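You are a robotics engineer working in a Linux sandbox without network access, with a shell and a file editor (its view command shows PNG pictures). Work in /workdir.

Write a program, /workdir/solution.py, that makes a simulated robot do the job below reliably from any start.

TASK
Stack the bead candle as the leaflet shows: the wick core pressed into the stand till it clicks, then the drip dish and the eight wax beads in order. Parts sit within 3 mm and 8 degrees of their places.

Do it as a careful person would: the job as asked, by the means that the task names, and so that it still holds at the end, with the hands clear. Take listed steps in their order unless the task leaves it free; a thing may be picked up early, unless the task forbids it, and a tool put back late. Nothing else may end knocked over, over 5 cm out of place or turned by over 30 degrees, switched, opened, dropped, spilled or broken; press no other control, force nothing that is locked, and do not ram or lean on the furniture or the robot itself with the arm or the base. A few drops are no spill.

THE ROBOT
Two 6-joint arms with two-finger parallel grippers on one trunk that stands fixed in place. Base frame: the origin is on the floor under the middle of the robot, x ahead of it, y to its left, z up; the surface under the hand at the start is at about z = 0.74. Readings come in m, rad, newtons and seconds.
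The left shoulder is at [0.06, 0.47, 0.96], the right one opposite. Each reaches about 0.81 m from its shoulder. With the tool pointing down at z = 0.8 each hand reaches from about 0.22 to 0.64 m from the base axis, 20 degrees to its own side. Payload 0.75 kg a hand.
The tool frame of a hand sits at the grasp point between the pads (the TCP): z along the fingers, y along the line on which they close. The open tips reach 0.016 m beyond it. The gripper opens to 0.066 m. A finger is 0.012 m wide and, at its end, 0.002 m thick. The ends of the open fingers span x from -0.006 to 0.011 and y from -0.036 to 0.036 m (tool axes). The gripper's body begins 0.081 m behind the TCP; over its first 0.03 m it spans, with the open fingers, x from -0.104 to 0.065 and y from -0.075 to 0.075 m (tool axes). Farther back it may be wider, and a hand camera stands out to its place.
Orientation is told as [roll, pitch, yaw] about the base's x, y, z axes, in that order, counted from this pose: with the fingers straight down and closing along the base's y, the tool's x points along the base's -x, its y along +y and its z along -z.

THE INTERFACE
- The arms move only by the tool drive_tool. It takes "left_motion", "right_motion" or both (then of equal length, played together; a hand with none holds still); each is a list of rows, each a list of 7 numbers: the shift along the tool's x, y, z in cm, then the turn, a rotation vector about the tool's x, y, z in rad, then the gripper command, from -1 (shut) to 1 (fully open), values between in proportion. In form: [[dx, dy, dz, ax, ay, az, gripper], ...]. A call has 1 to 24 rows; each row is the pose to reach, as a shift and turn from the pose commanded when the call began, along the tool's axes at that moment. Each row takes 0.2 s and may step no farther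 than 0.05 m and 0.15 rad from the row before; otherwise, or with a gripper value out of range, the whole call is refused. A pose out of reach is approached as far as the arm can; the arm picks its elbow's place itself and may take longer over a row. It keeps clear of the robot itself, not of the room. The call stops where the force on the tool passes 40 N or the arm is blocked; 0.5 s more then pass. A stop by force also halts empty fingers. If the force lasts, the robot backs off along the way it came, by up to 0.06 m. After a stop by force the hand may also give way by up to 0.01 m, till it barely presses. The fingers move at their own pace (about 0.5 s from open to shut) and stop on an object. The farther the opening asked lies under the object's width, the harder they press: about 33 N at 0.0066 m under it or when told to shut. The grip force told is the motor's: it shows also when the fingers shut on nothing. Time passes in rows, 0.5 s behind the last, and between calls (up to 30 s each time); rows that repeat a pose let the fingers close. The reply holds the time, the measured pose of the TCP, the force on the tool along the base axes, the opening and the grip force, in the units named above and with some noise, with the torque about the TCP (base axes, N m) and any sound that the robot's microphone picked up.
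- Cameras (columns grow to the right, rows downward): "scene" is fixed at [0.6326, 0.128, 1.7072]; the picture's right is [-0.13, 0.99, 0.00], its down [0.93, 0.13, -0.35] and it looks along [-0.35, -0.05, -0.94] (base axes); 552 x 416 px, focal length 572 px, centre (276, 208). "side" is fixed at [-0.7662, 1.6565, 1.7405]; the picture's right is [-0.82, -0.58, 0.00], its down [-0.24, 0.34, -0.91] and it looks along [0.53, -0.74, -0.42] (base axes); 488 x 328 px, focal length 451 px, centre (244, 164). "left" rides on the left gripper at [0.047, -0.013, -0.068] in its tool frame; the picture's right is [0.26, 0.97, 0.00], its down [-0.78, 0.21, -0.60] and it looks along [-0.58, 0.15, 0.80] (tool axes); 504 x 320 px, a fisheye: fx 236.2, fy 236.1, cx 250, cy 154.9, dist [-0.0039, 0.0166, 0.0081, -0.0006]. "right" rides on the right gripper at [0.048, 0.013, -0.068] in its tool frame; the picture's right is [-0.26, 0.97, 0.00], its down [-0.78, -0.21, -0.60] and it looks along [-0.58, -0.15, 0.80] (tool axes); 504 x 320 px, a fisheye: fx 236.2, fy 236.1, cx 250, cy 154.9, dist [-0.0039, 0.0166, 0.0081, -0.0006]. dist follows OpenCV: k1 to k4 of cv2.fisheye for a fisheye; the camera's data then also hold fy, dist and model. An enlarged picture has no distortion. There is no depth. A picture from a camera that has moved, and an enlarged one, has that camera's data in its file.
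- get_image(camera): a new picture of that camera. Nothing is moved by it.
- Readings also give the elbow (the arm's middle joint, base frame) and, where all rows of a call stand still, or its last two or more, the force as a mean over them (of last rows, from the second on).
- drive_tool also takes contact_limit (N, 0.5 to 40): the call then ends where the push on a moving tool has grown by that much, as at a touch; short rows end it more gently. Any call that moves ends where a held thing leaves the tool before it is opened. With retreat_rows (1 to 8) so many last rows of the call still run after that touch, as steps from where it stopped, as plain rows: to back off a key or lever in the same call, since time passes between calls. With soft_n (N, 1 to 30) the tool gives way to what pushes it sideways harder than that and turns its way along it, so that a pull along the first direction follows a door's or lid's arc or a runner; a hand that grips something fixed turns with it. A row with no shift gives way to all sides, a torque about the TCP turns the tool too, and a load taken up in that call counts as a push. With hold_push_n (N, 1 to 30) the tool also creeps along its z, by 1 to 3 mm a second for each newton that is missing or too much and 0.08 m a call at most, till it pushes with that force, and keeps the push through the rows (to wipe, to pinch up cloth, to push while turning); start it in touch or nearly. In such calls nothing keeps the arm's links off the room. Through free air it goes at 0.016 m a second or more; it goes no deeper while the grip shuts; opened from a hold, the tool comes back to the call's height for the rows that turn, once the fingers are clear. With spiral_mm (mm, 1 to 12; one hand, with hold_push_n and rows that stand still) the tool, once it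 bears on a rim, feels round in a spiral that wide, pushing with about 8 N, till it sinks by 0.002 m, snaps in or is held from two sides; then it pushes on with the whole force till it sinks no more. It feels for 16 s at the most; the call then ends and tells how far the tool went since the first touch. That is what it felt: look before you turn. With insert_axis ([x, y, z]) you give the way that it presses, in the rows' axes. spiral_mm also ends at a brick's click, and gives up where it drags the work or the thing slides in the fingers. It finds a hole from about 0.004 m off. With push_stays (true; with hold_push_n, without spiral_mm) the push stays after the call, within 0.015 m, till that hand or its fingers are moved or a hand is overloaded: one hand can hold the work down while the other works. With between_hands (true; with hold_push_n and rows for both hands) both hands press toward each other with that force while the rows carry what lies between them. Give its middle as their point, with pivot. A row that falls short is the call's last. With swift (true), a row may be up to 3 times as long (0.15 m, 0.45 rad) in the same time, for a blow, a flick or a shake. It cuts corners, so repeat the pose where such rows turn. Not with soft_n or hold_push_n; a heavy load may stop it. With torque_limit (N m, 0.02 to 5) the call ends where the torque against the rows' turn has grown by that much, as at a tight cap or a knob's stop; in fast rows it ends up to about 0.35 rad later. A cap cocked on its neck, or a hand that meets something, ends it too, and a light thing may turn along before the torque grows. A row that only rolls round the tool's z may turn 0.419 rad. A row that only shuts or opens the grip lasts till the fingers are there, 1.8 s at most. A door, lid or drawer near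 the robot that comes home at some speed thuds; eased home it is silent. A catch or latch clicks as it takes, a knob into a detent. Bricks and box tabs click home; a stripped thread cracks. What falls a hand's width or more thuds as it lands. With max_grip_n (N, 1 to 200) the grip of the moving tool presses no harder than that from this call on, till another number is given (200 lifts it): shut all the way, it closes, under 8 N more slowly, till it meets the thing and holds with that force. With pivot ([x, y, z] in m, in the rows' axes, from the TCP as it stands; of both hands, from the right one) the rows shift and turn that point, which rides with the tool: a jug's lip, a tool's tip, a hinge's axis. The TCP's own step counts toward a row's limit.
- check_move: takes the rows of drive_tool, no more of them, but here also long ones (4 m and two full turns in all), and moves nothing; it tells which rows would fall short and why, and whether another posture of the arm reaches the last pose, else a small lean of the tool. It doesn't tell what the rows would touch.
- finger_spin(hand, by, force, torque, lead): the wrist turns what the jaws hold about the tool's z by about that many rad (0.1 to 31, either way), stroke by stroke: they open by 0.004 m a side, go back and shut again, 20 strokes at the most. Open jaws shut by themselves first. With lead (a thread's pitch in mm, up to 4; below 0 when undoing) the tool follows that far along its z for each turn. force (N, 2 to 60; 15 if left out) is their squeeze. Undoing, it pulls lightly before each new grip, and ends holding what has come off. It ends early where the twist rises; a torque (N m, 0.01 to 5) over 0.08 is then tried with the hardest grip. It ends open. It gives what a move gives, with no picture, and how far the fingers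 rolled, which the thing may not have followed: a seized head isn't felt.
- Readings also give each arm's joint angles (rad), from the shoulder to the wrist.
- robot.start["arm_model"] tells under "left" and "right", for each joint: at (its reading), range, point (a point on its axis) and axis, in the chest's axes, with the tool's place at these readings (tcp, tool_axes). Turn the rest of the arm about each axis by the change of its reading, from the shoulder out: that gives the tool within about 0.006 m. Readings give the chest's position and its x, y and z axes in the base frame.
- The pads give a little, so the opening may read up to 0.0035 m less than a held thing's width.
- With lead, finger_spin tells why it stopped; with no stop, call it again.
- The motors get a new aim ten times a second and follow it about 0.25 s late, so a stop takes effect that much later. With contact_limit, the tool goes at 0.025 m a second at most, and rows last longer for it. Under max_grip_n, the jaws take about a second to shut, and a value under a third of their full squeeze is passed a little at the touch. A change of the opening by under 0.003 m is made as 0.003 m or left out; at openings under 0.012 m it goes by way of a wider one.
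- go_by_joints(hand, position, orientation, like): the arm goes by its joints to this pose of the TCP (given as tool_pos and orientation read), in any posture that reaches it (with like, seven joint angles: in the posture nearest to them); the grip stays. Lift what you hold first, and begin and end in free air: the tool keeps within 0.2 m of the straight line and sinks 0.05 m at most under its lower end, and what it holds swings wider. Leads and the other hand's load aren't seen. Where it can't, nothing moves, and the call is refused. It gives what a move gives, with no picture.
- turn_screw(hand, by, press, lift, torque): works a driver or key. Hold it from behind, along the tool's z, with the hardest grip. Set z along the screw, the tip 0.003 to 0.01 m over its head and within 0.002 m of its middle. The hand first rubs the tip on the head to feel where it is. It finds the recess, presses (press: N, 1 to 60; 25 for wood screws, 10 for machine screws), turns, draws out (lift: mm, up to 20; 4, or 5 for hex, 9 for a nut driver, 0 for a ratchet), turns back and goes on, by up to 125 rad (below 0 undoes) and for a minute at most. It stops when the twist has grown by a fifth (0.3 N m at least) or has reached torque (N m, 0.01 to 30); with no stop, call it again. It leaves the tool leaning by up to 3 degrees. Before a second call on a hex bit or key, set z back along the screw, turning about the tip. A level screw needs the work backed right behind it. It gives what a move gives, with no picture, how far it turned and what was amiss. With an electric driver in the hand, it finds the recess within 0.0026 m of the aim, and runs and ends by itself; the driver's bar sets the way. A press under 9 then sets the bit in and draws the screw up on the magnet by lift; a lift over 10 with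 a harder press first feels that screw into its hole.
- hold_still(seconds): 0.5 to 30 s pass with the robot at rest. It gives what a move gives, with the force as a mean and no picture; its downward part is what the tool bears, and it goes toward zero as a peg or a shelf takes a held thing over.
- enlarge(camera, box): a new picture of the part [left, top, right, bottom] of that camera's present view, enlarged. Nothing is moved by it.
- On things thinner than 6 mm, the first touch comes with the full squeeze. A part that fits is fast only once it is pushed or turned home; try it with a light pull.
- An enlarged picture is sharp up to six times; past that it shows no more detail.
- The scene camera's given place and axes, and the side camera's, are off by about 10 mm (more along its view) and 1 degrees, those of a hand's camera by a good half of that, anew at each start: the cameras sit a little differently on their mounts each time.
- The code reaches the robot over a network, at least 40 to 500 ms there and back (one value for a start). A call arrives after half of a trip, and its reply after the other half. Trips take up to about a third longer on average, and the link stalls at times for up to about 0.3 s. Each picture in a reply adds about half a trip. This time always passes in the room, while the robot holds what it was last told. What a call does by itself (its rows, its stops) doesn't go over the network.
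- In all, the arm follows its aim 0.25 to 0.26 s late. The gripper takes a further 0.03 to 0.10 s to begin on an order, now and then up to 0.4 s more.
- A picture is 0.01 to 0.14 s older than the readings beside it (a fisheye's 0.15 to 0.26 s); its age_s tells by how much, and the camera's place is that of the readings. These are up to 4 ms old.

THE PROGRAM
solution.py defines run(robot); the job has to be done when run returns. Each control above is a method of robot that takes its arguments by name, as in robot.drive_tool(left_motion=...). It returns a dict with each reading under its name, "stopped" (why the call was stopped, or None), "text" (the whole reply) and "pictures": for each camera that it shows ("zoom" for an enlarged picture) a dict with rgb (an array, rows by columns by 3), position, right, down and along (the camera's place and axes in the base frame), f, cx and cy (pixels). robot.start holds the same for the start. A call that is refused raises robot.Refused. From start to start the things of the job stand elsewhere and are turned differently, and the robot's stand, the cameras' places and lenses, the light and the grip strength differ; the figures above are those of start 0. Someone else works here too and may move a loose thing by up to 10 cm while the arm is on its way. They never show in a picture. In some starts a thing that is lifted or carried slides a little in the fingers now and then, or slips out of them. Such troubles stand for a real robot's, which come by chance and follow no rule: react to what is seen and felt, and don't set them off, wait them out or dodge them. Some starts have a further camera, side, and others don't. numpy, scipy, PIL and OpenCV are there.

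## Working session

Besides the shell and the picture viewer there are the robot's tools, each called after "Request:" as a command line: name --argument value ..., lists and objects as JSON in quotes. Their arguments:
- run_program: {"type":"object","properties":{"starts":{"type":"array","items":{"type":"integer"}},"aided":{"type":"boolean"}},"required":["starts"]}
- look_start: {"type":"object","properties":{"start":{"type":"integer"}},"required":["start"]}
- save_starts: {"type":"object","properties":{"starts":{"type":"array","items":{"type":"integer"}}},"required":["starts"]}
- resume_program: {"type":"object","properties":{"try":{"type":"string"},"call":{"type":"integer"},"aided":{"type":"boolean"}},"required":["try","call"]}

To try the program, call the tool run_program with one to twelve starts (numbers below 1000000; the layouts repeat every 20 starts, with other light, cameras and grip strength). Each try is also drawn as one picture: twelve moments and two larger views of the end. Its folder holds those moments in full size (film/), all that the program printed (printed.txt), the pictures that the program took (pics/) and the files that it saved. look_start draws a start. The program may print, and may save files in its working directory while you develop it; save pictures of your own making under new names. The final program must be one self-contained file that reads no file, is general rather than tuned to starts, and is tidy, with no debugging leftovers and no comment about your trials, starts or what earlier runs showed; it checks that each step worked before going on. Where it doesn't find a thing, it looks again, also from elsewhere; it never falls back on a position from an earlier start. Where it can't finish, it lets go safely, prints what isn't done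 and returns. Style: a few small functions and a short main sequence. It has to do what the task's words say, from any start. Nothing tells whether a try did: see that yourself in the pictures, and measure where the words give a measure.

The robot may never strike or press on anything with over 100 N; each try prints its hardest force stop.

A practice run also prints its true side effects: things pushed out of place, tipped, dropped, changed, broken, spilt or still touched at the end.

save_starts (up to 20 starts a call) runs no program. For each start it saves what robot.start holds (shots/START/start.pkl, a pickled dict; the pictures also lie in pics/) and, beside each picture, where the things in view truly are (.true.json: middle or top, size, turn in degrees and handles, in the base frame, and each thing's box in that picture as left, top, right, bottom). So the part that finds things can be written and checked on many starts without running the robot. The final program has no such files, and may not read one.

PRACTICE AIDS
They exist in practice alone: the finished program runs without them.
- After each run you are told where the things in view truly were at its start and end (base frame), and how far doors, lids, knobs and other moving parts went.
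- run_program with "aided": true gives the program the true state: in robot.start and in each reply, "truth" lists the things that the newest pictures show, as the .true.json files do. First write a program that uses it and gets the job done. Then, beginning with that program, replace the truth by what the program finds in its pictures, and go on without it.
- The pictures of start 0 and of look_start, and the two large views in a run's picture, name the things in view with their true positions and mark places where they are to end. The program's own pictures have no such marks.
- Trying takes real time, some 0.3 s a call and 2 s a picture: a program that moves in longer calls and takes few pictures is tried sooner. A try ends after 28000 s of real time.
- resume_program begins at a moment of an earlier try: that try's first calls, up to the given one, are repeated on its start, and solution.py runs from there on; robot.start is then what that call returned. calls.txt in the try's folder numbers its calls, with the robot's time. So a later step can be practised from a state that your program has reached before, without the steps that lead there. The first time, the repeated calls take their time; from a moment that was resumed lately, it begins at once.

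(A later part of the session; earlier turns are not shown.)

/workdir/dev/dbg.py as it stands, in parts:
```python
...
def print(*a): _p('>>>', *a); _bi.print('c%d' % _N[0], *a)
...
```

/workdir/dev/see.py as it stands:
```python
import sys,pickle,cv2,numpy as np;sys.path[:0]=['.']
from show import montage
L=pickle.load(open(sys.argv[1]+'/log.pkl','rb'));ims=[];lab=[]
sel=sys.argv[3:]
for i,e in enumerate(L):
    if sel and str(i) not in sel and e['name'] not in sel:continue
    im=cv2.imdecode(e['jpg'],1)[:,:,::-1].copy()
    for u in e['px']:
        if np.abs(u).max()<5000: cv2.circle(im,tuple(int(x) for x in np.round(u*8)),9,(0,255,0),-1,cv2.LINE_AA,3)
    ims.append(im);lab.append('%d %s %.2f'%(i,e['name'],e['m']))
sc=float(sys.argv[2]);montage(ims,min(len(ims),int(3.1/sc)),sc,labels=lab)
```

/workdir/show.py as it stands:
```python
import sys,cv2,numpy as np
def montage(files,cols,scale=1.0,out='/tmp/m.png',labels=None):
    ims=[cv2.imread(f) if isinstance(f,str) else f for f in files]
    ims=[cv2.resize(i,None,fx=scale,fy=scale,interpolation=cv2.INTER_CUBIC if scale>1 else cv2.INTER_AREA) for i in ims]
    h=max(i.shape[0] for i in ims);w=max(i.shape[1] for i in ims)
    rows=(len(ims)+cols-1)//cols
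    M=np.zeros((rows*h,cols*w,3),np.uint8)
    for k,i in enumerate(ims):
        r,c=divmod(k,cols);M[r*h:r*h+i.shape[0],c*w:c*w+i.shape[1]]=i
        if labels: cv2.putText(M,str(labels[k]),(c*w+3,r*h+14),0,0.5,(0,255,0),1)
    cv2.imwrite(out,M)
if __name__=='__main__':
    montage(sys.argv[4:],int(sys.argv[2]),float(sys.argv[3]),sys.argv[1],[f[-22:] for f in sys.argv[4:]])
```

```bash
cd /workdir && cat > tr.sh <<'E'
# tr.sh RUN from to : trace between call numbers
awk -v a=$2 -v b=$3 '{ if (match($0,/c[0-9]+/)) c=substr($0,RSTART+1,RLENGTH-1)+0; if (c>=a && c<=b) print }' runs/$1/trace.txt | sed 's/  */ /g; s/\[ /[/g; s/ \]/]/g; s/true stand//; s/np.float64//g; s/ q \[[^]]*\]//; s/ att \[[^]]*\]//' | cut -c1-200
E
sh tr.sh 008_start0 184 235; sh tr.sh 008_start0 236 680 | grep -v '^ c[0-9]' | grep -v 'best_grasp\|survey\|fit stand\|== pick\|== take\|overlook\|cost=(inf' | head -100
```

```text
 c184 r [357.7 -85.6 949.2] lag [-0.7 -2.9 -20.7] F [0.8 -0.4 -2.7] w 57.6  [401. 90.]/0 dish rel [-42. -173. 950.]/1
 #30 c186 fit dish 0.52 at [356.6 -86.5 945.6] d [0.8 -0.9 0.2] ax [-0.4 2.1] | err [-2.4 -3.3 1.1] tilt 1
 #31 c186 fit dish 0.24 at [359.4 -79.9 936.] d [3.6 4.8 -9.6] ax [-0.7 -14.8] | err [0.3 1.7 -8.7] tilt 1
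== thread dish right c186 t182
 c187 r [392.4 87.2 963.5] lag [0.2 -3.5 -12.7] F [-3.1 -5.2 -2.2] w 57.6  [401. 90.]/0 dish rel [-7. 0. 964.]/2
 #32 c189 fit dish 0.53 at [391.3 87.2 959.3] d [-0.3 0.9 0.2] ax [0.7 1.] | err [-2.6 -2.7 0.8] tilt 2
 #33 c189 fit dish 0.24 at [393.7 90.6 957.4] d [1.3 3.6 -1.9] ax [-14.1 -12.6] | err [-1.6 -0.6 -1.4] tilt 2
 #34 c191 fit CORE_TIP 0.52 at [400.5 85.5 756.6] d [5.7 -3.3 -3.3] ax [-0.4 0.4] | err [-1.1 -4. 0.6] tilt 0
 c192 r [400.2 89.2 952.9] lag [1.5 -1. -17.2] F [1.7 4.1 0.6] w 57.6  [401. 90.]/0 dish rel [1. 1. 953.]/1
 c193 r [399.4 87.5 938.9] lag [1.9 -0.8 -31.1] F [4.7 7.5 -0.6] w 57.6  [401. 90.]/0 dish rel [0. 0. 939.]/1
 c194 r [400.5 87.5 945.9] lag [1.3 -0.4 -30.1] F [4.8 7.7 0.1] w 57.6  [401. 90.]/0 dish rel [1. 0. 946.]/1
 c195 r [399.9 86.5 947.2] lag [0.7 -1. -34.8] F [0.3 0.3 -1.6] w 57.6  [401. 90.]/0 dish rel [0. -1. 947.]/1
 c196 r [401. 88.3 957.7] lag [0.1 0.1 -30.3] F [3.7 7.2 -0.3] w 57.6  [401. 90.]/0 dish rel [1. 0. 957.]/1
 c197 r [400.3 87.2 957.4] lag [-0.5 0.1 -26.8] F [1.7 2.7 -0.7] w 57.6  [401. 90.]/0 dish rel [1. -1. 957.]/1
 c198 r [399.2 85.7 958.1] lag [-0.9 -1.7 -22.4] F [-0.4 -2.4 -1.7] w 57.6  [401. 90.]/0 dish rel [0. -2. 958.]/1
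 c199 r [399.7 86.5 959.9] lag [-1.4 -2.7 -16.4] F [-3.9 -5.7 -2.1] w 57.6  [401. 90.]/0 dish rel [0. -1. 960.]/1
 c200 r [401.2 88.8 961.1] lag [-1.9 -1.1 -9.6] F [0.9 1.5 0.7] w 57.6  [401. 90.]/0 dish rel [1. 1. 961.]/1
 c201 r [399.3 87. 952.2] lag [-1.8 -1.7 -12.4] F [-1.9 -3.6 -0.7] w 57.6  [401. 90.]/0 dish rel [0. -1. 952.]/1
 #35 c203 fit CORE_TIP 0.54 at [401.4 85. 756.7] d [0.2 -0.2 0.2] ax [-0.7 0.5] | err [-0.6 -4.4 0.7] tilt 0
 c204 r [400.3 88.3 951.3] lag [-0.9 -0.9 -7.3] F [0.5 0.6 0.2] w 57.6  [401. 90.]/0 dish rel [0. 1. 951.]/1
 c205 r [399.2 87.5 940.6] lag [0.3 -0.9 -12.] F [1. 2.7 -0.6] w 57.6  [401. 90.]/0 dish rel [0. 0. 940.]/1
 c206 r [398.4 86.1 923.3] lag [1.6 -2.4 -23.3] F [3.3 5.4 -0.3] w 57.6  [401. 90.]/0 dish rel [-1. -2. 923.]/1
 c207 r [400. 86.9 920.6] lag [1.9 -2.5 -20.] F [2.5 3. -0.1] w 57.6  [401. 90.]/0 dish rel [0. -1. 921.]/1
 c208 r [401.8 87. 914.9] lag [0.8 -1.7 -19.7] F [3.5 3.9 0.2] w 57.6  [401. 90.]/0 dish rel [2. 0. 915.]/1
 c209 r [401.1 85.5 905.7] lag [-0.6 -2.4 -22.9] F [3.6 5.1 0.] w 57.6  [401. 90.]/0 dish rel [1. -2. 906.]/1
 c210 r [401.8 86.5 905.6] lag [-1.9 -2.1 -17.] F [1.2 1.8 -0.1] w 57.6  [401. 90.]/0 dish rel [2. -1. 906.]/1
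 c211 r [400.9 87.3 903.8] lag [-2. -1.6 -12.9] F [-1.1 -3.9 -1.2] w 57.6  [401. 90.]/0 dish rel [1. 0. 904.]/1
 c212 r [400.2 86.9 901.5] lag [-1.8 -1.8 -9.1] F [1.1 1.7 0.1] w 57.6  [401. 90.]/0 dish rel [0. 0. 901.]/1
 c213 r [400. 86.7 895.5] lag [-1.6 -2.2 -9.2] F [0.1 -2. -1.1] w 57.6  [401. 90.]/0 dish rel [0. -1. 896.]/1
 c214 r [399.9 86.9 888.5] lag [-1.1 -2.3 -10.2] F [-1.5 -2.5 -0.9] w 57.6  [401. 90.]/0 dish rel [0. 0. 889.]/1
 c215 r [400.1 86.9 885.7] lag [-0.8 -2.4 -11.8] F [2.1 3.2 0.] w 57.6  [401. 90.]/0 dish rel [0. -1. 886.]/1
 c216 r [400.2 87.3 886.] lag [-0.5 -2. -13.6] F [1.9 2.9 -0.1] w 57.6  [401. 90.]/0 dish rel [0. 0. 886.]/1
 c217 r [400.1 87.3 885.8] lag [0. -1.8 -15.4] F [0.9 1.8 0.5] w 57.6  [401. 90.]/0 dish rel [0. 0. 886.]/1
 c218 r [400. 87.2 885.6] lag [0.5 -1.7 -17.5] F [0.6 0.2 -0.6] w 57.6  [401. 90.]/0 dish rel [0. 0. 885.]/1
 c219 r [400. 86.9 885.3] lag [0.9 -1.8 -20.] F [2.6 3.4 -1.4] w 57.6  [401. 90.]/0 dish rel [0. 0. 885.]/1
 c220 r [400. 86.5 885.2] lag [0.9 -2.2 -22.8] F [3.1 4.4 -0.6] w 57.6  [401. 90.]/0 dish rel [0. -1. 885.]/1
 c221 r [400.2 86.2 885.] lag [0.8 -2.8 -25.8] F [2. 4.9 -2.5] w 57.6  [401. 90.]/0 dish rel [0. -1. 885.]/1
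 c222 r [400.3 85.6 885.3] lag [0.2 -3.8 -28.6] F [3.2 6.7 -2.9] w 57.6  [401. 90.]/0 dish rel [0. -2. 885.]/1
 c223 r [400.3 86.4 885.9] lag [0.1 -4.1 -30.7] F [3. 5.5 -2.7] w 57.6  [401. 90.]/0 dish rel [0. -1. 886.]/1
 c224 r [400.4 86.4 886.2] lag [-0. -4.5 -32.2] F [1.4 2.5 -2.] w 57.6  [401. 90.]/0 dish rel [0. -1. 886.]/1
 c225 r [401.4 87.5 885.8] lag [0.8 -3.5 -26.6] F [3.4 5.2 -0.5] w 57.6  [401. 90.]/0 dish rel [1. 0. 886.]/1
 c226 r [401.1 87. 882.5] lag [1.7 -3. -23.9] F [3.4 4.9 -0.7] w 57.6  [401. 90.]/0 dish rel [1. 0. 882.]/1
 c227 r [400.9 86. 880.1] lag [2.1 -3.6 -20.3] F [-0.3 0.5 -2.1] w 57.6  [401. 90.]/0 dish rel [0. -1. 880.]/1
 c228 r [401.9 87.3 880.7] lag [2.4 -2.6 -13.8] F [0.6 1.3 0.3] w 57.6  [401. 90.]/0 dish rel [1. 0. 881.]/1
 c229 r [401.5 86.6 879.2] lag [2.6 -2.4 -9.4] F [-0.8 -1.5 -0.7] w 57.6  [401. 90.]/0 dish rel [1. -1. 879.]/1
 c230 r [401.1 86.3 875.5] lag [3.1 -2.5 -7.] F [1. 0.3 0.4] w 57.6  [401. 90.]/0 dish rel [1. -1. 876.]/1
 c231 r [400.9 86.2 869.4] lag [3.6 -2.8 -7.1] F [-1.5 -0.5 0.6] w 57.6  [401. 90.]/0 dish rel [0. -1. 869.]/1
 c232 r [401.8 86.9 863.4] lag [3.8 -1.9 -7.1] F [-0.1 1. 0.9] w 57.6  [401. 90.]/0 dish rel [1. 0. 863.]/1
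 c233 r [401.6 86.5 858.5] lag [3.9 -1.5 -6.] F [0.2 0.8 0.4] w 57.6  [401. 90.]/0 dish rel [1. -1. 858.]/1
 c234 r [400.9 86.1 852.] lag [4.3 -1.9 -6.5] F [0.7 2.2 1.7] w 57.6  [401. 90.]/0 dish rel [0. -1. 852.]/1
 c235 r [401.1 86.3 846.2] lag [4.7 -2. -6.3] F [0.3 1.2 -0.2] w 57.6  [401. 90.]/0 dish rel [1. -1. 846.]/1
== let_go right c242 t249
 #36 c246 fit dish 0.59 at [401.1 85.5 775.3] d [-0.1 0.3 0.6] ax [-0.7 0.7] | err [-0. -4.5 1.8] tilt 0
== stack fluted c250 t261
 #38 c251 fit fluted 0.80 at [397.5 256.8 745.4] d [1.6 0.8 -1.6] ax [0.9 0.3] | err [-13.4 -11.2 -3.6] tilt 0
 -> Grasp(cost=(0.10430977120290016), lean=30, spin=(0.0))
 -> Grasp(cost=inf, lean=-5, spin=(-2.722713633111154))
 #39 c256 fit fluted 0.69 at [413.1 268.4 749.8] d [-5. 2.5 2.8] ax [-0.7 0.2] | err [2. 0.5 0.8] tilt 0
 -> Grasp(cost=(0.10428618636506116), lean=30, spin=(0.0))
 #40 c260 fit fluted 0.66 at [399.2 258.7 743.8] d [-13.6 -9.7 -6.] ax [1.5 0.7] | err [-11.6 -9.2 -5.2] tilt 0
 #41 c271 fit fluted 0.70 at [402.1 256.7 743.4] d [2.9 -1.9 -0.4] ax [1.7 0.9] | err [-8.7 -11.2 -5.6] tilt 0
 #42 c287 fit fluted 0.68 at [403.2 257.1 743.6] d [1.1 0.4 0.1] ax [1.9 0.8] | err [-7.6 -10.8 -5.4] tilt 0
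 #43 c298 fit fluted 0.66 at [399.7 259.5 951.2] d [0.5 1.2 0.2] ax [3. 0.5] | err [-0.8 1.5 -6.8] tilt 3
== thread fluted left c298 t310
 #44 c301 fit fluted 0.65 at [396.7 94.2 956.5] d [0.4 -0.5 0.1] ax [0.7 -0.7] | err [-0.2 1.1 -8.5] tilt 1
 #45 c303 fit CORE_TIP 0.52 at [401.9 93.7 747.7] d [-0.5 2.3 -7.] ax [-0.5 -0.3] | err [0.2 3.3 -8.4] tilt 0
 #46 c321 fit CORE_TIP 0.55 at [400.9 92.9 748.2] d [-1.7 -0.8 0.5] ax [-0.8 -0.3] | err [-1.2 2.5 -7.8] tilt 0
 #47 c328 fit CORE_TIP 0.56 at [401.3 92.5 748.3] d [-0.1 -0.3 0.2] ax [-1. -0.2] | err [-1.1 2.2 -7.7] tilt 0
== let_go left c367 t370
 #48 c371 fit fluted 0.50 at [402.6 94.7 769.3] d [2. 2.1 0.2] ax [1.3 -1.5] | err [-8.2 -6.5 -7.7] tilt 0
== stack flat c375 t377
 #50 c376 fit flat 0.77 at [380.8 417.3 745.] d [0.9 -0.7 -2.] ax [1.1 0.4] | err [-12.1 -10.7 -4.] tilt 0
 -> Grasp(cost=(0.10028765720097485), lean=30, spin=(0.0))
 -> Grasp(cost=inf, lean=-5, spin=(-2.722713633111154))
 #51 c382 fit flat 0.71 at [394.7 431. 751.4] d [-3.5 -1. 4.4] ax [-1.5 -0.1] | err [1.5 3. 2.4] tilt 0
 -> Grasp(cost=(0.10022560386907778), lean=30, spin=(0.0))
 #52 c386 fit flat 0.66 at [385.6 416.8 746.7] d [-8.8 -14. -4.7] ax [1. 1.9] | err [-7.3 -11. -2.3] tilt 0
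 #53 c396 fit flat 0.55 at [386.5 410.7 745.4] d [0.9 -6.1 -1.3] ax [1.2 2.2] | err [-6.4 -17.1 -3.6] tilt 0
 #54 c396 fit flat 0.23 at [385.7 410. 736.2] d [1.6 -6.9 -10.8] ax [19.1 0.7] | err [-5.7 -17.9 -13.1] tilt 0
 #55 c412 fit flat 0.58 at [387.9 412. 745.3] d [1.3 1.3 -0.1] ax [1.4 2.5] | err [-5. -16.8 -3.7] tilt 0
 #56 c412 fit flat 0.25 at [388.9 411.6 744.7] d [0.9 1.1 -0.9] ax [-16. 4.5] | err [-5.5 -17. -4.6] tilt 0
 #57 c425 fit flat 0.60 at [380.9 403.3 953.8] d [-2. -8.4 0.4] ax [2. 2.8] | err [-2.9 1.6 -6.2] tilt 4
 #58 c425 fit flat 0.24 at [380.5 403.6 953.9] d [-3.6 -7.8 0.4] ax [-12.1 5.5] | err [-4.5 2.1 -6.2] tilt 4
== thread flat left c425 t427
 #59 c429 fit flat 0.56 at [408.4 104. 955.3] d [0.1 -0.2 -0.1] ax [0.8 -0.2] | err [-0.5 1. -7.7] tilt 2
 #60 c429 fit flat 0.26 at [409.1 103.1 954.8] d [-0.2 -0. -0.8] ax [-10.6 11.6] | err [-0.8 1.1 -8.4] tilt 2
 #61 c431 fit CORE_TIP 0.53 at [410.9 105.4 749.] d [-1.3 1.1 0.7] ax [-0.5 -0.3] | err [-0.8 3.9 -7.] tilt 0
 #62 c449 fit CORE_TIP 0.56 at [409.8 104.1 748.5] d [-1.5 -1.1 -0.5] ax [-0.7 -0.3] | err [-2.1 2.7 -7.5] tilt 0
 #63 c463 fit CORE_TIP 0.57 at [410. 103.4 748.7] d [0.1 -0.5 0.1] ax [-0.8 -0.2] | err [-2. 2.2 -7.3] tilt 0
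 #64 c466 fit CORE_TIP 0.57 at [410.2 103.3 748.5] d [0.2 0.1 -0.1] ax [-0.8 -0.1] | err [-1.8 2.2 -7.5] tilt 0
== let_go left c513 t528
 #65 c517 fit flat 0.51 at [408.8 105.1 785.3] d [-0.7 1.8 0.1] ax [1.6 -1.4] | err [-9.1 -5. -7.7] tilt 0
== stack round c521 t537
 #67 c522 fit round 0.74 at [346.6 -240.2 748.4] d [2.7 1.9 1.4] ax [0.6 0.4] | err [-17.3 -11.1 -0.6] tilt 0
 -> Grasp(cost=inf, lean=-5, spin=(-2.722713633111154))
 -> Grasp(cost=(0.32233706694676134), lean=38, spin=(0.0))
 #68 c527 fit round 0.76 at [357.3 -226.4 749.5] d [-4.6 -4.3 2.5] ax [0.2 0.3] | err [-6.6 2.7 0.5] tilt 0
 -> Grasp(cost=(0.3223911883465522), lean=38, spin=(0.0))
 #69 c531 fit round 0.72 at [366.8 -238.4 749.7] d [9.2 -11.7 0.2] ax [-1.3 1.8] | err [2.5 -9. 0.7] tilt 0
 #70 c539 fit round 0.68 at [367.2 -238.2 749.2] d [0.4 0.2 -0.5] ax [-1.7 1.8] | err [2.9 -8.9 0.2] tilt 0
 #71 c549 fit round 0.59 at [366.9 -237.1 749.3] d [-0.4 1. 0.1] ax [-2.1 1.6] | err [2.5 -7.8 0.3] tilt 0
 #72 c549 fit round 0.32 at [369.4 -235.5 748.5] d [7.4 7.6 -3.4] ax [25.3 27.6] | err [10.3 -1.2 -3.2] tilt 0
 #73 c562 fit round 0.55 at [364.2 -240.8 949.3] d [-0.1 -1.3 0.7] ax [-1.3 5.] | err [-2. -3.9 -0.8] tilt 4
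 #74 c562 fit round 0.31 at [353.3 -247.4 952.3] d [-5.3 -3.3 0.6] ax [28.4 28.4] | err [-7.3 -5.9 -0.9] tilt 4
== thread round right c562 t571
 #75 c565 fit round 0.55 at [418.4 104.2 954.6] d [0.6 1.1 0.6] ax [0.4 0.8] | err [-0.5 -3.6 0.6] tilt 1
 #76 c565 fit round 0.29 at [410.4 96.7 957.8] d [-2. -0.8 0.4] ax [28.7 29.9] | err [-3.1 -5.5 0.4] tilt 1
 #77 c567 fit CORE_TIP 0.54 at [418.2 104.5 756.4] d [-1.2 0.2 -0.3] ax [-0.5 0.4] | err [-0.4 -4.9 0.4] tilt 0
 #78 c582 fit CORE_TIP 0.57 at [419.4 104.2 756.4] d [0.5 0.1 -0.1] ax [-0.8 0.6] | err [0.4 -5. 0.4] tilt 0
== let_go right c614 t647
 #79 c618 fit round 0.56 at [418.9 104.4 803.7] d [0. -0.3 0.6] ax [-1. 0.8] | err [1.7 -5.5 0.7] tilt 0
== stack six-sided c622 t657
 #81 c623 fit six-sided 0.62 at [288.1 403.7 750.9] d [2.3 -2.3 3.9] ax [1.3 0.5] | err [-10.7 -12.3 1.9] tilt 0
 #82 c623 fit six-sided 0.61 at [287.4 404.5 748.6] d [1.5 -1.5 1.6] ax [1.1 -0.3] | err [-11.5 -11.5 -0.4] tilt 0
 -> Grasp(cost=(0.13652100815189222), lean=30, spin=(0.0))
 -> Grasp(cost=inf, lean=-5, spin=(-2.722713633111154))
 #83 c628 fit six-sided 0.55 at [303.3 423.7 752.2] d [-2.9 -0.4 5.2] ax [-1.2 -0.3] | err [4.1 7.6 3.2] tilt 0
 #84 c628 fit six-sided 0.45 at [303.7 424.2 753.2] d [-3.3 -0.4 6.1] ax [-8.5 -5.2] | err [3.7 7.6 4.1] tilt 0
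 -> Grasp(cost=(0.1365169671488866), lean=30, spin=(0.0))
 #85 c632 fit six-sided 0.39 at [289.4 403.8 745.8] d [-14.1 -19.8 -6.4] ax [-3. 0.3] | err [-9.9 -12.2 -3.2] tilt 0
 #86 c632 fit six-sided 0.27 at [293.1 406.9 747.8] d [-12.4 -18.1 -4.9] ax [-19.3 -11.2] | err [-8.3 -10.4 -1.7] tilt 0
>>> Trouble: the left hand lost sight of the six-sided
== stack six-sided c636 t683
 #88 c637 fit six-sided 0.62 at [288.1 403.6 751.] d [2.3 -2.3 4.] ax [1.3 0.5] | err [-10.7 -12.3 2.] tilt 0
 #89 c637 fit six-sided 0.61 at [287.5 404.4 749.] d [1.6 -1.7 2.] ax [1.1 -0.2] | err [-11.4 -11.7 -0.] tilt 0
 -> Grasp(cost=(0.13616349041986947), lean=30, spin=(0.0))
 -> Grasp(cost=inf, lean=-5, spin=(-2.722713633111154))
 #90 c642 fit six-sided 0.54 at [303.3 423.8 751.6] d [-2.9 -0.2 4.6] ax [-1.2 -0.4] | err [4.1 7.8 2.6] tilt 0
 #91 c642 fit six-sided 0.44 at [303.6 424.3 753.] d [-3.4 -0.3 5.9] ax [-8.4 -5.3] | err [3.6 7.7 3.9] tilt 0
 -> Grasp(cost=(0.14066473702158364), lean=30, spin=(0.0))
 #92 c646 fit six-sided 0.40 at [288.5 402.5 746.6] d [-15. -21.2 -5.] ax [-2.5 0.2] | err [-10.8 -13.5 -2.4] tilt 0
 #93 c646 fit six-sided 0.26 at [290.3 405.3 749.5] d [-14.7 -19.6 -2.5] ax [-15.7 -9.] | err [-10.6 -11.8 0.2] tilt 0
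>>> Trouble: the left hand lost sight of the six-sided
== stack six-sided c650 t707
 #95 c651 fit six-sided 0.62 at [288.1 403.7 750.7] d [2.2 -2.2 3.7] ax [1.3 0.4] | err [-10.8 -12.2 1.7] tilt 0
 #96 c651 fit six-sided 0.61 at [287.6 404.3 749.3] d [1.7 -1.7 2.3] ax [1.1 -0.1] | err [-11.3 -11.7 0.3] tilt 0
 -> Grasp(cost=(0.13572458506798288), lean=30, spin=(0.0))
 -> Grasp(cost=inf, lean=-5, spin=(-2.722713633111154))
 #97 c656 fit six-sided 0.55 at [302.9 423.9 751.8] d [-3.3 -0.2 4.8] ax [-1.3 -0.5] | err [3.7 7.8 2.8] tilt 0
 #98 c656 fit six-sided 0.44 at [303.2 424.4 753.1] d [-3.8 -0.3 6.] ax [-8.5 -5.4] | err [3.2 7.7 4.] tilt 0
 -> Grasp(cost=(0.13607781946401978), lean=30, spin=(0.0))
 #99 c660 fit six-sided 0.37 at [288. 403.1 747.4] d [-15.2 -20.8 -4.4] ax [-3.4 -0.3] | err [-11.4 -13. -1.7] tilt 0
 #100 c660 fit six-sided 0.27 at [289.7 405.7 749.9] d [-14.9 -19.2 -2.2] ax [-15.4 -8.9] | err [-11.2 -11.4 0.5] tilt 0
>>> Trouble: the left hand lost sight of the six-sided
== stack six-sided c664 t731
 #102 c665 fit six-sided 0.62 at [288.1 403.7 750.8] d [2.3 -2.3 3.8] ax [1.3 0.4] | err [-10.7 -12.3 1.8] tilt 0
 #103 c665 fit six-sided 0.61 at [287.5 404.4 749.] d [1.6 -1.6 2.] ax [1.1 -0.2] | err [-11.4 -11.6 -0.] tilt 0
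 -> Grasp(cost=(0.13612892669722473), lean=30, spin=(0.0))
 -> Grasp(cost=inf, lean=-5, spin=(-2.722713633111154))
 #104 c670 fit six-sided 0.54 at [303. 424.1 751.7] d [-3.1 0. 4.7] ax [-1.1 -0.6] | err [3.9 8. 2.7] tilt 0
 #105 c670 fit six-sided 0.45 at [303.4 424.2 753.2] d [-3.8 0.4 6.1] ax [-9.2 2.3] | err [3.2 8.4 4.1] tilt 0
```

```bash
cd /workdir && sh tr.sh 008_start0 354 369;echo; sh tr.sh 008_start0 500 515; echo; sh tr.sh 008_start0 386 424; grep -B8 -A3 Trouble runs/008_start1/trace.txt | grep fit | cut -c1-150; python3 dev/see.py runs/008_start0 0.6 81 83 85 34 35 36 45 46 48 53 55 57 71 77 79
```

```text
 c354 l [400.1 89.5 798.3] lag [-24.7 -2.5 -3.6] F [-8.2 -2.6 4.1] w 49.2  [403. 93.]/4 fluted rel [3. 3. 809.]/1
 c355 l [399.8 89.5 793.5] lag [-26.7 -3.3 -3.8] F [-8.8 -2.5 4.9] w 49.2  [403. 94.]/4 fluted rel [3. 2. 804.]/1
 c356 l [399.2 88.5 791.7] lag [-29.9 -3.8 -4.8] F [-8.8 -1.5 4.4] w 49.2  [403. 93.]/4 fluted rel [2. 3. 803.]/2
 c357 l [399.4 88.8 791.5] lag [-32.7 -4.4 -6.2] F [-9.2 -1.7 4.5] w 49.2  [403. 94.]/4 fluted rel [3. 2. 803.]/2
 c358 l [406.4 96.7 791.4] lag [-24.8 -5.9 -7.8] F [-6.1 -1. 1.1] w 49.2  [410. 101.]/4 fluted rel [3. 3. 802.]/1
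 c359 l [407.7 97.3 791.2] lag [-15.7 -6.9 -9.6] F [-4.3 -1.3 0.] w 49.2  [411. 102.]/4 fluted rel [2. 2. 802.]/1
 c360 l [405.5 93.9 791.4] lag [-10.5 -7.1 -11.4] F [-5.1 3. 0.3] w 49.2  [411. 101.]/0 fluted rel [0. 0. 803.]/1
 c361 l [405.6 94. 791.3] lag [-5.1 -7.3 -13.1] F [-1.9 -0.4 -0.2] w 49.2  [411. 101.]/0 fluted rel [0. 0. 802.]/1
 c362 l [405.6 93.9 791.1] lag [0.1 -7.4 -15.1] F [-2. 0.8 -0.7] w 49.2  [411. 101.]/0 fluted rel [0. 0. 802.]/1
 c363 l [405.2 93.7 791.1] lag [5.1 -7.7 -17.2] F [-1.1 2.2 -2.6] w 49.2  [411. 101.]/0 fluted rel [0. 0. 802.]/1
 c364 l [405. 93.6 791.1] lag [9.7 -8.1 -19.3] F [0.6 1.9 -2.8] w 49.2  [411. 101.]/0 fluted rel [0. -1. 802.]/1
 c365 l [404.5 94.2 791.4] lag [14.4 -9.1 -21.1] F [3.2 1. -4.3] w 49.2  [411. 101.]/0 fluted rel [-1. 0. 803.]/1
 c366 l [404.3 93.8 791.6] lag [18.7 -9.9 -22.6] F [3.1 2.3 -4.] w 49.2  [411. 101.]/0 fluted rel [-1. 0. 803.]/1
 c367 l [404.8 93.2 792.5] lag [23. -10. -23.] F [3.3 2.9 -4.] w 49.2  [411. 101.]/0 fluted rel [0. -1. 804.]/1
== let_go left c367 t370
 c368 l [388.3 77.6 794.4] lag [0.1 -9.3 -21.1] F [0.8 -0.4 -1.5] w 66.0  [411. 101.]/0 fluted rel [0. 0. 785.]/0
 c369 l [374.4 102.1 833.7] lag [-0.9 -2.8 -13.9] F [1.6 -3.3 -1.4] w 66.0 

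 c500 l [409.8 100.3 815.3] lag [-13.3 -1.5 -0.8] F [-2.6 -3.5 2.6] w 45.3  [412. 102.]/4 flat rel [3. 4. 823.]/2
 c501 l [409.1 100.2 808.8] lag [-15.2 -1.9 -1.3] F [-4.1 -2.9 3.2] w 45.3  [412. 102.]/4 flat rel [2. 4. 817.]/2
 c502 l [408.7 99.8 802.8] lag [-17.5 -2.3 -1.3] F [-3.9 -3.5 3.2] w 45.3  [412. 102.]/4 flat rel [2. 4. 811.]/2
 c503 l [408.7 99.4 795.5] lag [-20.2 -2.5 -2.5] F [-3.3 -3.4 3.9] w 45.3  [412. 103.]/4 flat rel [3. 3. 803.]/2
 c504 l [408.4 99.1 794.3] lag [-23.3 -2.6 -1.2] F [-5.3 -3. 4.8] w 45.3  [412. 103.]/4 flat rel [2. 2. 802.]/2
 c505 l [407.9 98.1 793.] lag [-27.5 -2.4 -1.] F [-8.3 -3.3 6.2] w 45.3  [412. 102.]/3 flat rel [2. 2. 801.]/2
 c506 l [407.5 97.3 792.5] lag [-32.6 -1.9 -1.] F [-9.3 -3.5 6.7] w 45.3  [412. 102.]/2 flat rel [1. 2. 800.]/2
 c507 l [407.1 97. 792.2] lag [-37.9 -1.5 -1.2] F [-7.9 -5.6 6.2] w 45.3  [412. 102.]/2 flat rel [1. 2. 800.]/2
 c508 l [407. 97.5 792.] lag [-43. -1.5 -1.7] F [-7.6 -7. 5.5] w 45.3  [412. 102.]/2 flat rel [1. 2. 800.]/2
 c509 l [407.4 97.7 792.2] lag [-47.7 -1.3 -2.1] F [-7.4 -8.2 7.1] w 45.3  [412. 102.]/2 flat rel [1. 2. 800.]/2
 c510 l [432.3 124.4 791.4] lag [-16.1 -2.4 -3.1] F [-2.7 -3.7 2.3] w 45.3  [438. 131.]/0 flat rel [0. 1. 799.]/2
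 c511 l [431.4 123.3 791.1] lag [14. -3.2 -4.9] F [2.8 3.7 1.9] w 45.3  [438. 131.]/0 flat rel [-1. -1. 799.]/2
 c512 l [412.4 104.3 791.] lag [17.2 -4.3 -6.9] F [3.4 3. 2.3] w 45.3  [419. 111.]/0 flat rel [-1. -1. 799.]/2
 c513 l [412.4 104.4 790.9] lag [20.6 -5.5 -9.1] F [2.9 3.7 -0.3] w 45.3  [419. 111.]/0 flat rel [-1. -1. 799.]/2
== let_go left c513 t528
 c514 l [403.8 97.1 790.7] lag [9.3 -6.1 -9.3] F [1.2 1.4 0.] w 66.0  [418. 110.]/0 flat rel [-1. 0. 798.]/0
 c515 l [388.2 118.8 831.5] lag [-2.5 -3.2 -13.3] F [1.8 -1.6 -0.5] w 66.0 

 #52 c386 fit flat 0.66 at [385.6 416.8 746.7] d [-8.8 -14. -4.7] ax [1. 1.9] | err [-7.3 -11. -2.3] tilt 0
 c387 l [382.1 418.6 795.9] lag [1. -0.2 -0.4] F [1.2 -0.2 1.2] w 66.0 
 c388 l [380.3 417.4 789.8] lag [-0.6 -0.7 -0.5] F [0.8 -0.7 0.9] w 66.0 
 c389 l [379.1 419.3 782.3] lag [-0.4 -2.6 -1.9] F [-0.3 0.1 1.1] w 66.0 
 c390 l [379.9 419.7 775.7] lag [0.2 -3.8 -2.5] F [0.1 0.3 0.7] w 66.0 
 c391 l [381.7 418.5 770.9] lag [0.1 -3.2 -1.4] F [-0.3 0.4 1.2] w 66.0 
 c392 l [380.1 418.9 764.5] lag [0. -4.1 -1.7] F [-0.7 -0.3 1.2] w 66.0 
 c393 l [378.8 418.9 761.8] lag [-0.2 -6.1 -2.6] F [-1.5 0.9 1.4] w 66.0 
 c394 l [380.7 418.1 762.] lag [-0.9 -6.3 -3.1] F [-1. 0.4 0.8] w 66.0 
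 #53 c396 fit flat 0.55 at [386.5 410.7 745.4] d [0.9 -6.1 -1.3] ax [1.2 2.2] | err [-6.4 -17.1 -3.6] tilt 0
 #54 c396 fit flat 0.23 at [385.7 410. 736.2] d [1.6 -6.9 -10.8] ax [19.1 0.7] | err [-5.7 -17.9 -13.1] tilt 0
 c397 l [388.6 411.7 756.1] lag [1. -6.3 -3.1] F [-2.3 1.1 1.1] w 66.0 
 c398 l [387.9 409.1 750.2] lag [0. -6.6 -3.4] F [-1.9 0.7 1.1] w 66.0 
 c399 l [388.9 408.6 750.1] lag [-1.2 -5.9 -2.5] F [-2. -0.3 3.1] w 66.0 
 c400 l [389.7 408.9 750.] lag [-1.9 -4.5 -1.7] F [-3. -0.6 5.5] w 66.0 
 c401 l [390.1 408.8 749.9] lag [-2.6 -2.7 -1.] F [-3.5 0.4 7.2] w 66.0 
 c402 l [390.5 409.4 749.8] lag [-2.6 -0.6 -0.3] F [-1.4 -1.6 6.2] w 66.0 
 c403 l [390.6 409.5 749.8] lag [-2.6 1.7 0.3] F [-0.3 -2.6 6.4] w 66.0 
 c404 l [390.5 409.5 750.] lag [-2.6 3.8 1.2] F [3. -2.3 6.8] w 66.0 
 c405 l [390.5 409.5 750.] lag [-2.6 5.9 2.] F [2.4 -2.4 6.6] w 66.0 
 c406 l [390.4 409.7 750.] lag [-2.4 7.9 2.8] F [3.8 -2.8 8.2] w 66.0 
 c407 l [390. 409.7 750.] lag [-2.2 9.4 3.6] F [4. -2.9 8.6] w 66.0 
 c408 l [389.2 410.4 750.] lag [-1.6 10.1 4.4] F [4.8 -3.3 7.6] w 66.0 
 c409 l [389.1 410.5 750.1] lag [-0.9 10.6 5.4] F [5.6 -2.2 9.5] w 66.0 
 c410 l [388.9 410.5 750.] lag [-0.2 11. 6.2] F [4.8 -2.5 10.6] w 66.0 
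 #55 c412 fit flat 0.58 at [387.9 412. 745.3] d [1.3 1.3 -0.1] ax [1.4 2.5] | err [-5. -16.8 -3.7] tilt 0
 #56 c412 fit flat 0.25 at [388.9 411.6 744.7] d [0.9 1.1 -0.9] ax [-16. 4.5] | err [-5.5 -17. -4.6] tilt 0
 c413 l [388.7 410.6 749.8] lag [-0.9 10. 6.9] F [3.2 -1.1 13.7] w 66.0 
 c414 l [388.7 410.7 749.9] lag [-1.6 9. 7.7] F [0.7 -1.3 17.6] w 66.0 
 c415 l [388.9 410.6 750.1] lag [-2.3 8.3 8.8] F [0.1 -0.4 21.1] w 66.0 
 c416 l [389.3 410.6 750.] lag [-2.9 7.9 9.7] F [-3.8 -1.2 23.5] w 66.0 
 c417 l [389.1 410.9 749.6] lag [-3.3 7.5 10.3] F [-6.6 -0.8 28.1] w 66.0 
== take flat left c417 t415
 c418 l [388.3 403.6 749.2] lag [-10.4 8.1 9.9] F [-5.4 -5. 24.7] w 45.3 
 c419 l [383.5 411.8 749.6] lag [-3.6 2.4 -1.7] F [3.5 -2.3 2.3] w 45.3  [411. 101.]/0 flat rel [-25. 326. 754.]/1
 c420 l [382.8 408.9 756.6] lag [0.3 -3.7 -6.7] F [2.2 -1.2 -3.] w 45.3  [411. 101.]/0 flat rel [-25. 323. 762.]/1
 c421 l [384.7 404.5 766.5] lag [0.4 -7.3 -8.7] F [0.1 -1.4 -2.6] w 45.3  [411. 101.]/0 flat rel [-24. 318. 772.]/2
 c422 l [387.4 402.2 777.6] lag [-1.2 -7.9 -9.6] F [1. -0.2 -2.9] w 45.3  [411. 101.]/0 flat rel [-21. 315. 783.]/2
 c423 l [383.4 403.4 957.3] lag [0.3 -3.6 -12.7] F [0.2 -0.5 -2.1] w 45.3  [411. 101.]/0 flat rel [-27. 303. 964.]/4
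  #107 c777 fit flower 0.73 at [481.3 282.8 748.9] d [-0.7  0.8  1.9] ax [-0.1  0.3] | err [-0.7  3.8 -0.1] tilt 0
  #108 c781 fit flower 0.21 at [482.9 259.8 771.9] d [  1.6 -23.1  23. ] ax [-0.2 -0.8] | err [62.9  2.7 22.9] tilt 0
  #109 c781 fit flower 0.26 at [474.6 274.7 787. ] d [-3.4 -8.  36.8] ax [38.2  1.4] | err [57.9 17.8 36.7] tilt 0
  #110 c785 fit stand 0.56 at [514.3  96.6 738. ] d [-1.4 -1.1 -2.1] ax [2.  1.9] | err [19.8 -7.8 -2.1] tilt 0
```

View /tmp/m.png

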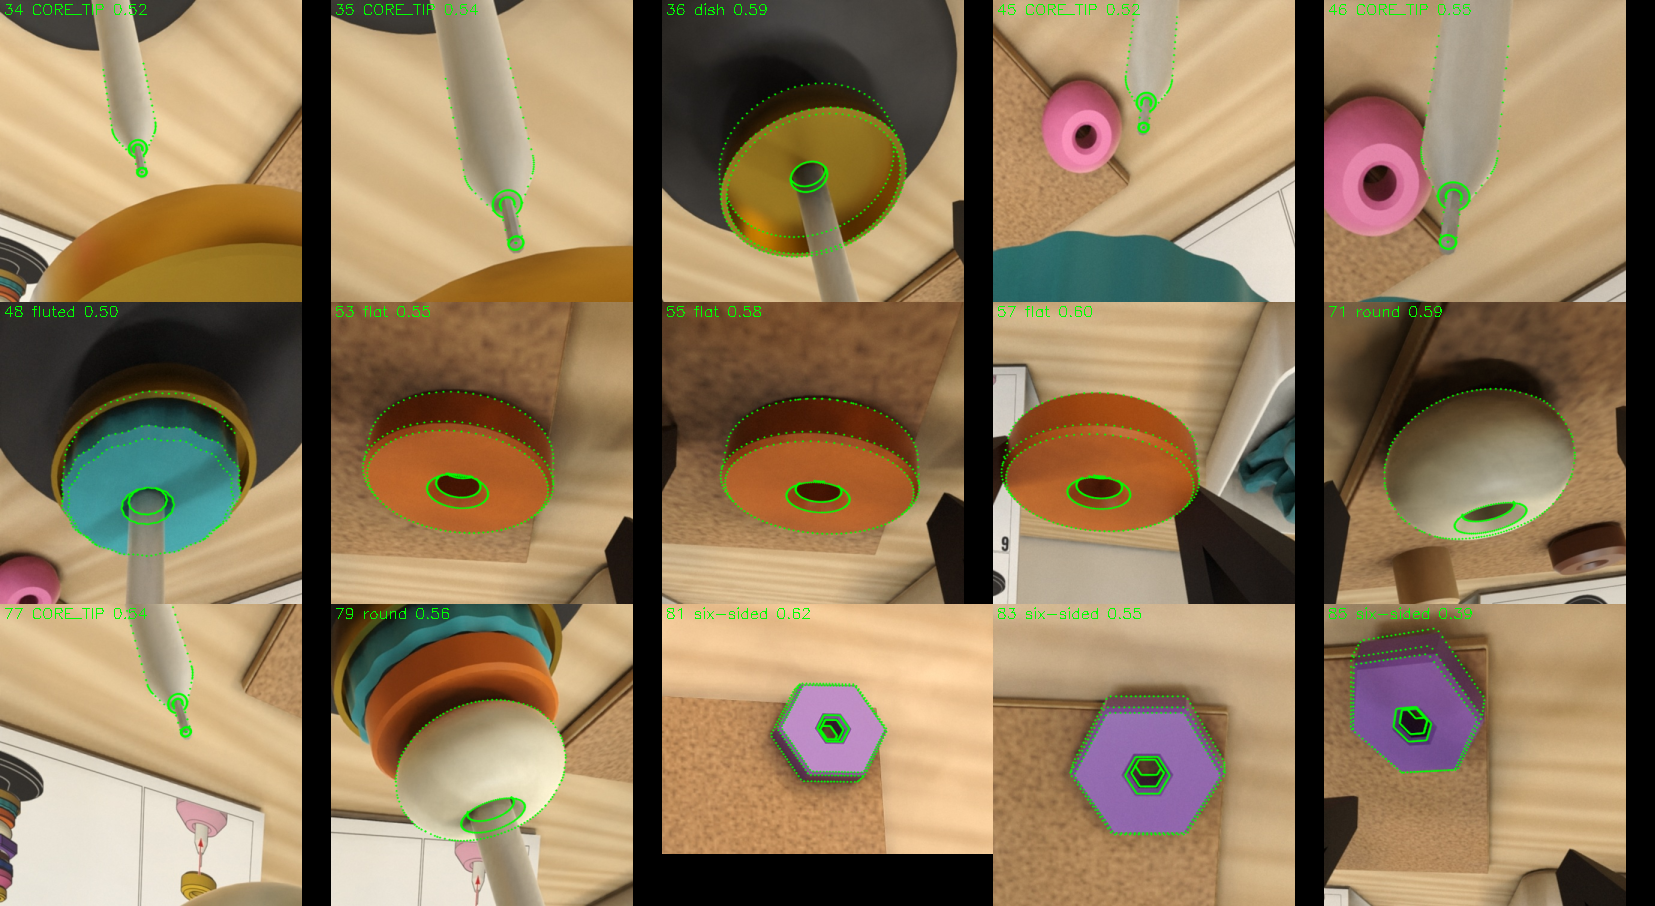

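```bash
cd /workdir && sh tr.sh 008_start0 329 353 | sed 's/ w [0-9.]*//'; echo; sh tr.sh 008_start0 236 243;  python3 - <<'E'
import re
for r in ('008_start0','008_start1'):
    cur=None
    for l in open(f'/workdir/runs/{r}/trace.txt'):
        if l.startswith('== thread'): cur=l.split()[2:4];rows=[]
        elif l.startswith('== let_go') and cur:
            print(r,cur,' '.join('%d:%s'%(z,t) for z,t in rows if t!='0'),'| end',rows[-1][0]);cur=None
        elif cur:
            m=re.search(r'true stand \[.*?\]/(\d+) \S+ rel \[(.*?)\]',l)
            if m: rows.append((float(m[2].split()[2]),m[1]))
E
grep skew runs/008_start1/trace.txt
```

```text
 c329 l [401.1 88.9 937.2] lag [-1. -1.4 -7.6] F [0.5 -1.1 1.4]  [401. 90.]/0 fluted rel [0. 2. 949.]/2
 c330 l [401.4 89.3 935.2] lag [-0.5 -0.5 -3.7] F [0.5 0.5 1.1]  [401. 90.]/0 fluted rel [1. 2. 947.]/3
 c331 l [400.7 90.5 929.3] lag [0.2 -0.6 -3.5] F [0.7 0. 1.8]  [401. 90.]/0 fluted rel [0. 3. 941.]/2
 c332 l [400.7 90.6 923.3] lag [1.1 -0.8 -3.5] F [0.7 -0.5 2.]  [401. 90.]/0 fluted rel [0. 3. 935.]/2
 c333 l [400.3 90.5 918.7] lag [1.5 -1.2 -2.1] F [1. -0.7 0.3]  [401. 90.]/0 fluted rel [0. 3. 930.]/2
 c334 l [399.7 89.6 912.3] lag [1. -1.3 -2.5] F [0.8 -0.8 -0.1]  [401. 90.]/0 fluted rel [0. 2. 924.]/1
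 c335 l [399.4 88.6 906.1] lag [-0.5 -1. -2.7] F [1.1 0.1 1.]  [401. 90.]/0 fluted rel [0. 2. 918.]/2
 c336 l [399.1 89.9 900.2] lag [-1.4 -1.7 -2.6] F [-0.5 -0.3 0.9]  [401. 90.]/0 fluted rel [0. 3. 912.]/2
 c337 l [401. 89.8 893.6] lag [-0.8 -1.1 -3.2] F [-0.1 -0.7 2.]  [401. 90.]/0 fluted rel [2. 4. 905.]/2
 c338 l [399.9 88.3 889.] lag [-2.1 -0.2 -1.8] F [0.1 -1.4 2.1]  [401. 90.]/0 fluted rel [1. 2. 901.]/2
 c339 l [398.8 87.4 883.8] lag [-4.8 0.6 -1.] F [1.8 -3.6 2.7]  [401. 90.]/0 fluted rel [0. 1. 895.]/2
 c340 l [398.5 87.9 879.2] lag [-7.3 0.9 -1.4] F [0.3 -2.8 2.1]  [401. 90.]/0 fluted rel [0. 2. 891.]/2
 c341 l [400. 89.6 878.2] lag [-7.7 0.9 -1.8] F [1.7 -3.6 2.5]  [401. 90.]/1 fluted rel [2. 4. 890.]/2
 c342 l [400.1 91.5 870.7] lag [-8.1 -1. -3.3] F [-0.3 -2. 1.3]  [402. 91.]/2 fluted rel [1. 4. 882.]/1
 c343 l [401.6 90. 864.8] lag [-8.3 -0.9 -3.2] F [-3. -2. 2.4]  [402. 91.]/2 fluted rel [3. 3. 876.]/1
 c344 l [401.7 89.5 859.1] lag [-8.8 -0.4 -2.9] F [-1.8 -1.7 2.3]  [402. 91.]/2 fluted rel [3. 3. 871.]/1
 c345 l [401.5 90.5 853.5] lag [-8.8 -0.9 -2.5] F [-0.7 -3. 1.8]  [402. 91.]/3 fluted rel [3. 5. 865.]/2
 c346 l [401.5 90.8 847.5] lag [-8.7 -1.6 -2.5] F [-1.8 -1.9 1.]  [402. 91.]/3 fluted rel [3. 5. 859.]/2
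 c347 l [401. 91.2 839.7] lag [-8.8 -2.7 -4.3] F [-1.4 -1.7 1.7]  [402. 91.]/3 fluted rel [3. 5. 851.]/1
 c348 l [400.4 88.8 834.5] lag [-10.7 -2.5 -3.5] F [-4.1 -1.2 2.9]  [402. 91.]/2 fluted rel [3. 3. 846.]/1
 c349 l [400.2 88.6 828.2] lag [-12.9 -2.4 -3.7] F [-4.6 -0.9 2.7]  [402. 91.]/3 fluted rel [3. 3. 839.]/2
 c350 l [400.2 88.5 822.7] lag [-15.2 -2.2 -3.2] F [-4.4 -1.8 3.1]  [402. 91.]/3 fluted rel [3. 3. 834.]/2
 c351 l [399.8 88.3 816.4] lag [-17.9 -2.1 -3.5] F [-4.5 -2.3 2.3]  [402. 91.]/3 fluted rel [3. 3. 827.]/1
 c352 l [399.5 87.9 811.] lag [-21. -1.9 -2.9] F [-5.2 -2.6 2.9]  [402. 91.]/3 fluted rel [3. 3. 822.]/1
 c353 l [400.2 89. 805.1] lag [-23. -2. -2.8] F [-6.3 -1.8 3.5]  [403. 92.]/4 fluted rel [3. 3. 816.]/1

 c236 r [401.4 86.2 839.8] lag [4.8 -2. -6.7] F [0.1 2.1 0.6] w 57.6  [401. 90.]/0 dish rel [1. -1. 840.]/1
 c237 r [401.2 85.7 832.6] lag [4.8 -2.5 -7.9] F [-1.1 -0.5 0.4] w 57.6  [401. 90.]/0 dish rel [0. -1. 833.]/1
 c238 r [401.7 86.4 827.9] lag [4.8 -2.1 -6.6] F [-0.4 0.6 1.2] w 57.6  [401. 90.]/0 dish rel [1. -1. 828.]/1
 c239 r [401.9 86. 820.8] lag [4.4 -2.1 -7.7] F [-0.1 1.3 0.2] w 57.6  [401. 90.]/0 dish rel [1. -1. 821.]/1
 c240 r [401.5 85.9 815.4] lag [4.3 -2.3 -7.1] F [-0.8 1.4 0.9] w 57.6  [401. 90.]/0 dish rel [0. -1. 815.]/1
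 c241 r [401.6 86. 809.6] lag [4.2 -2.3 -6.9] F [-0.6 1.9 -0.3] w 57.6  [401. 90.]/0 dish rel [0. -1. 809.]/1
 c242 r [401.4 86. 803.4] lag [4.2 -2.5 -7.1] F [-0.6 0.4 1.5] w 57.6  [401. 90.]/0 dish rel [0. -1. 803.]/1
== let_go right c242 t249
 c243 r [404.2 84.2 801.9] lag [1. -2.5 -8.6] F [-1.8 -1.9 -0.1] w 66.0  [401. 90.]/0 dish rel [0. 0. 779.]/0
008_start0 ['dish', 'right']  | end 803.0
008_start0 ['fluted', 'left'] 890:1 882:2 876:2 871:2 865:3 859:3 851:3 846:2 839:3 834:3 827:3 822:3 816:4 809:4 804:4 803:4 803:4 802:4 802:4 | end 804.0
008_start0 ['flat', 'left'] 884:1 884:2 885:2 886:2 886:1 886:1 886:1 886:1 887:1 887:1 886:1 882:1 876:1 870:2 864:2 858:2 853:3 847:3 841:3 836:3 828:4 823:4 817:4 811:4 803:4 802:4 801:3 800:2 800:2 800:2 800:2 | end 799.0
008_start0 ['round', 'right'] 890:1 | end 816.0
008_start1 ['dish', 'left']  | end 802.0
008_start1 ['fluted', 'left'] 886:1 886:1 886:1 | end 804.0
008_start1 ['flat', 'left']  | end 800.0
008_start1 ['round', 'left'] 889:1 | end 816.0
008_start1 ['six-sided', 'left']  | end 834.0
008_start1 ['drum', 'left']  | end 849.0
008_start1 ['flower', 'left']  | end 861.0
008_start1 ['cone', 'left']  | end 876.0
008_start1 ['small', 'left']  | end 887.0
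   skew [-0.6  1.7  0.6]
   skew [-0.4  0.   0.5]
   skew [ 3.2 -0.3  0.1]
   skew [-0.2 -0.2  0.5]
```

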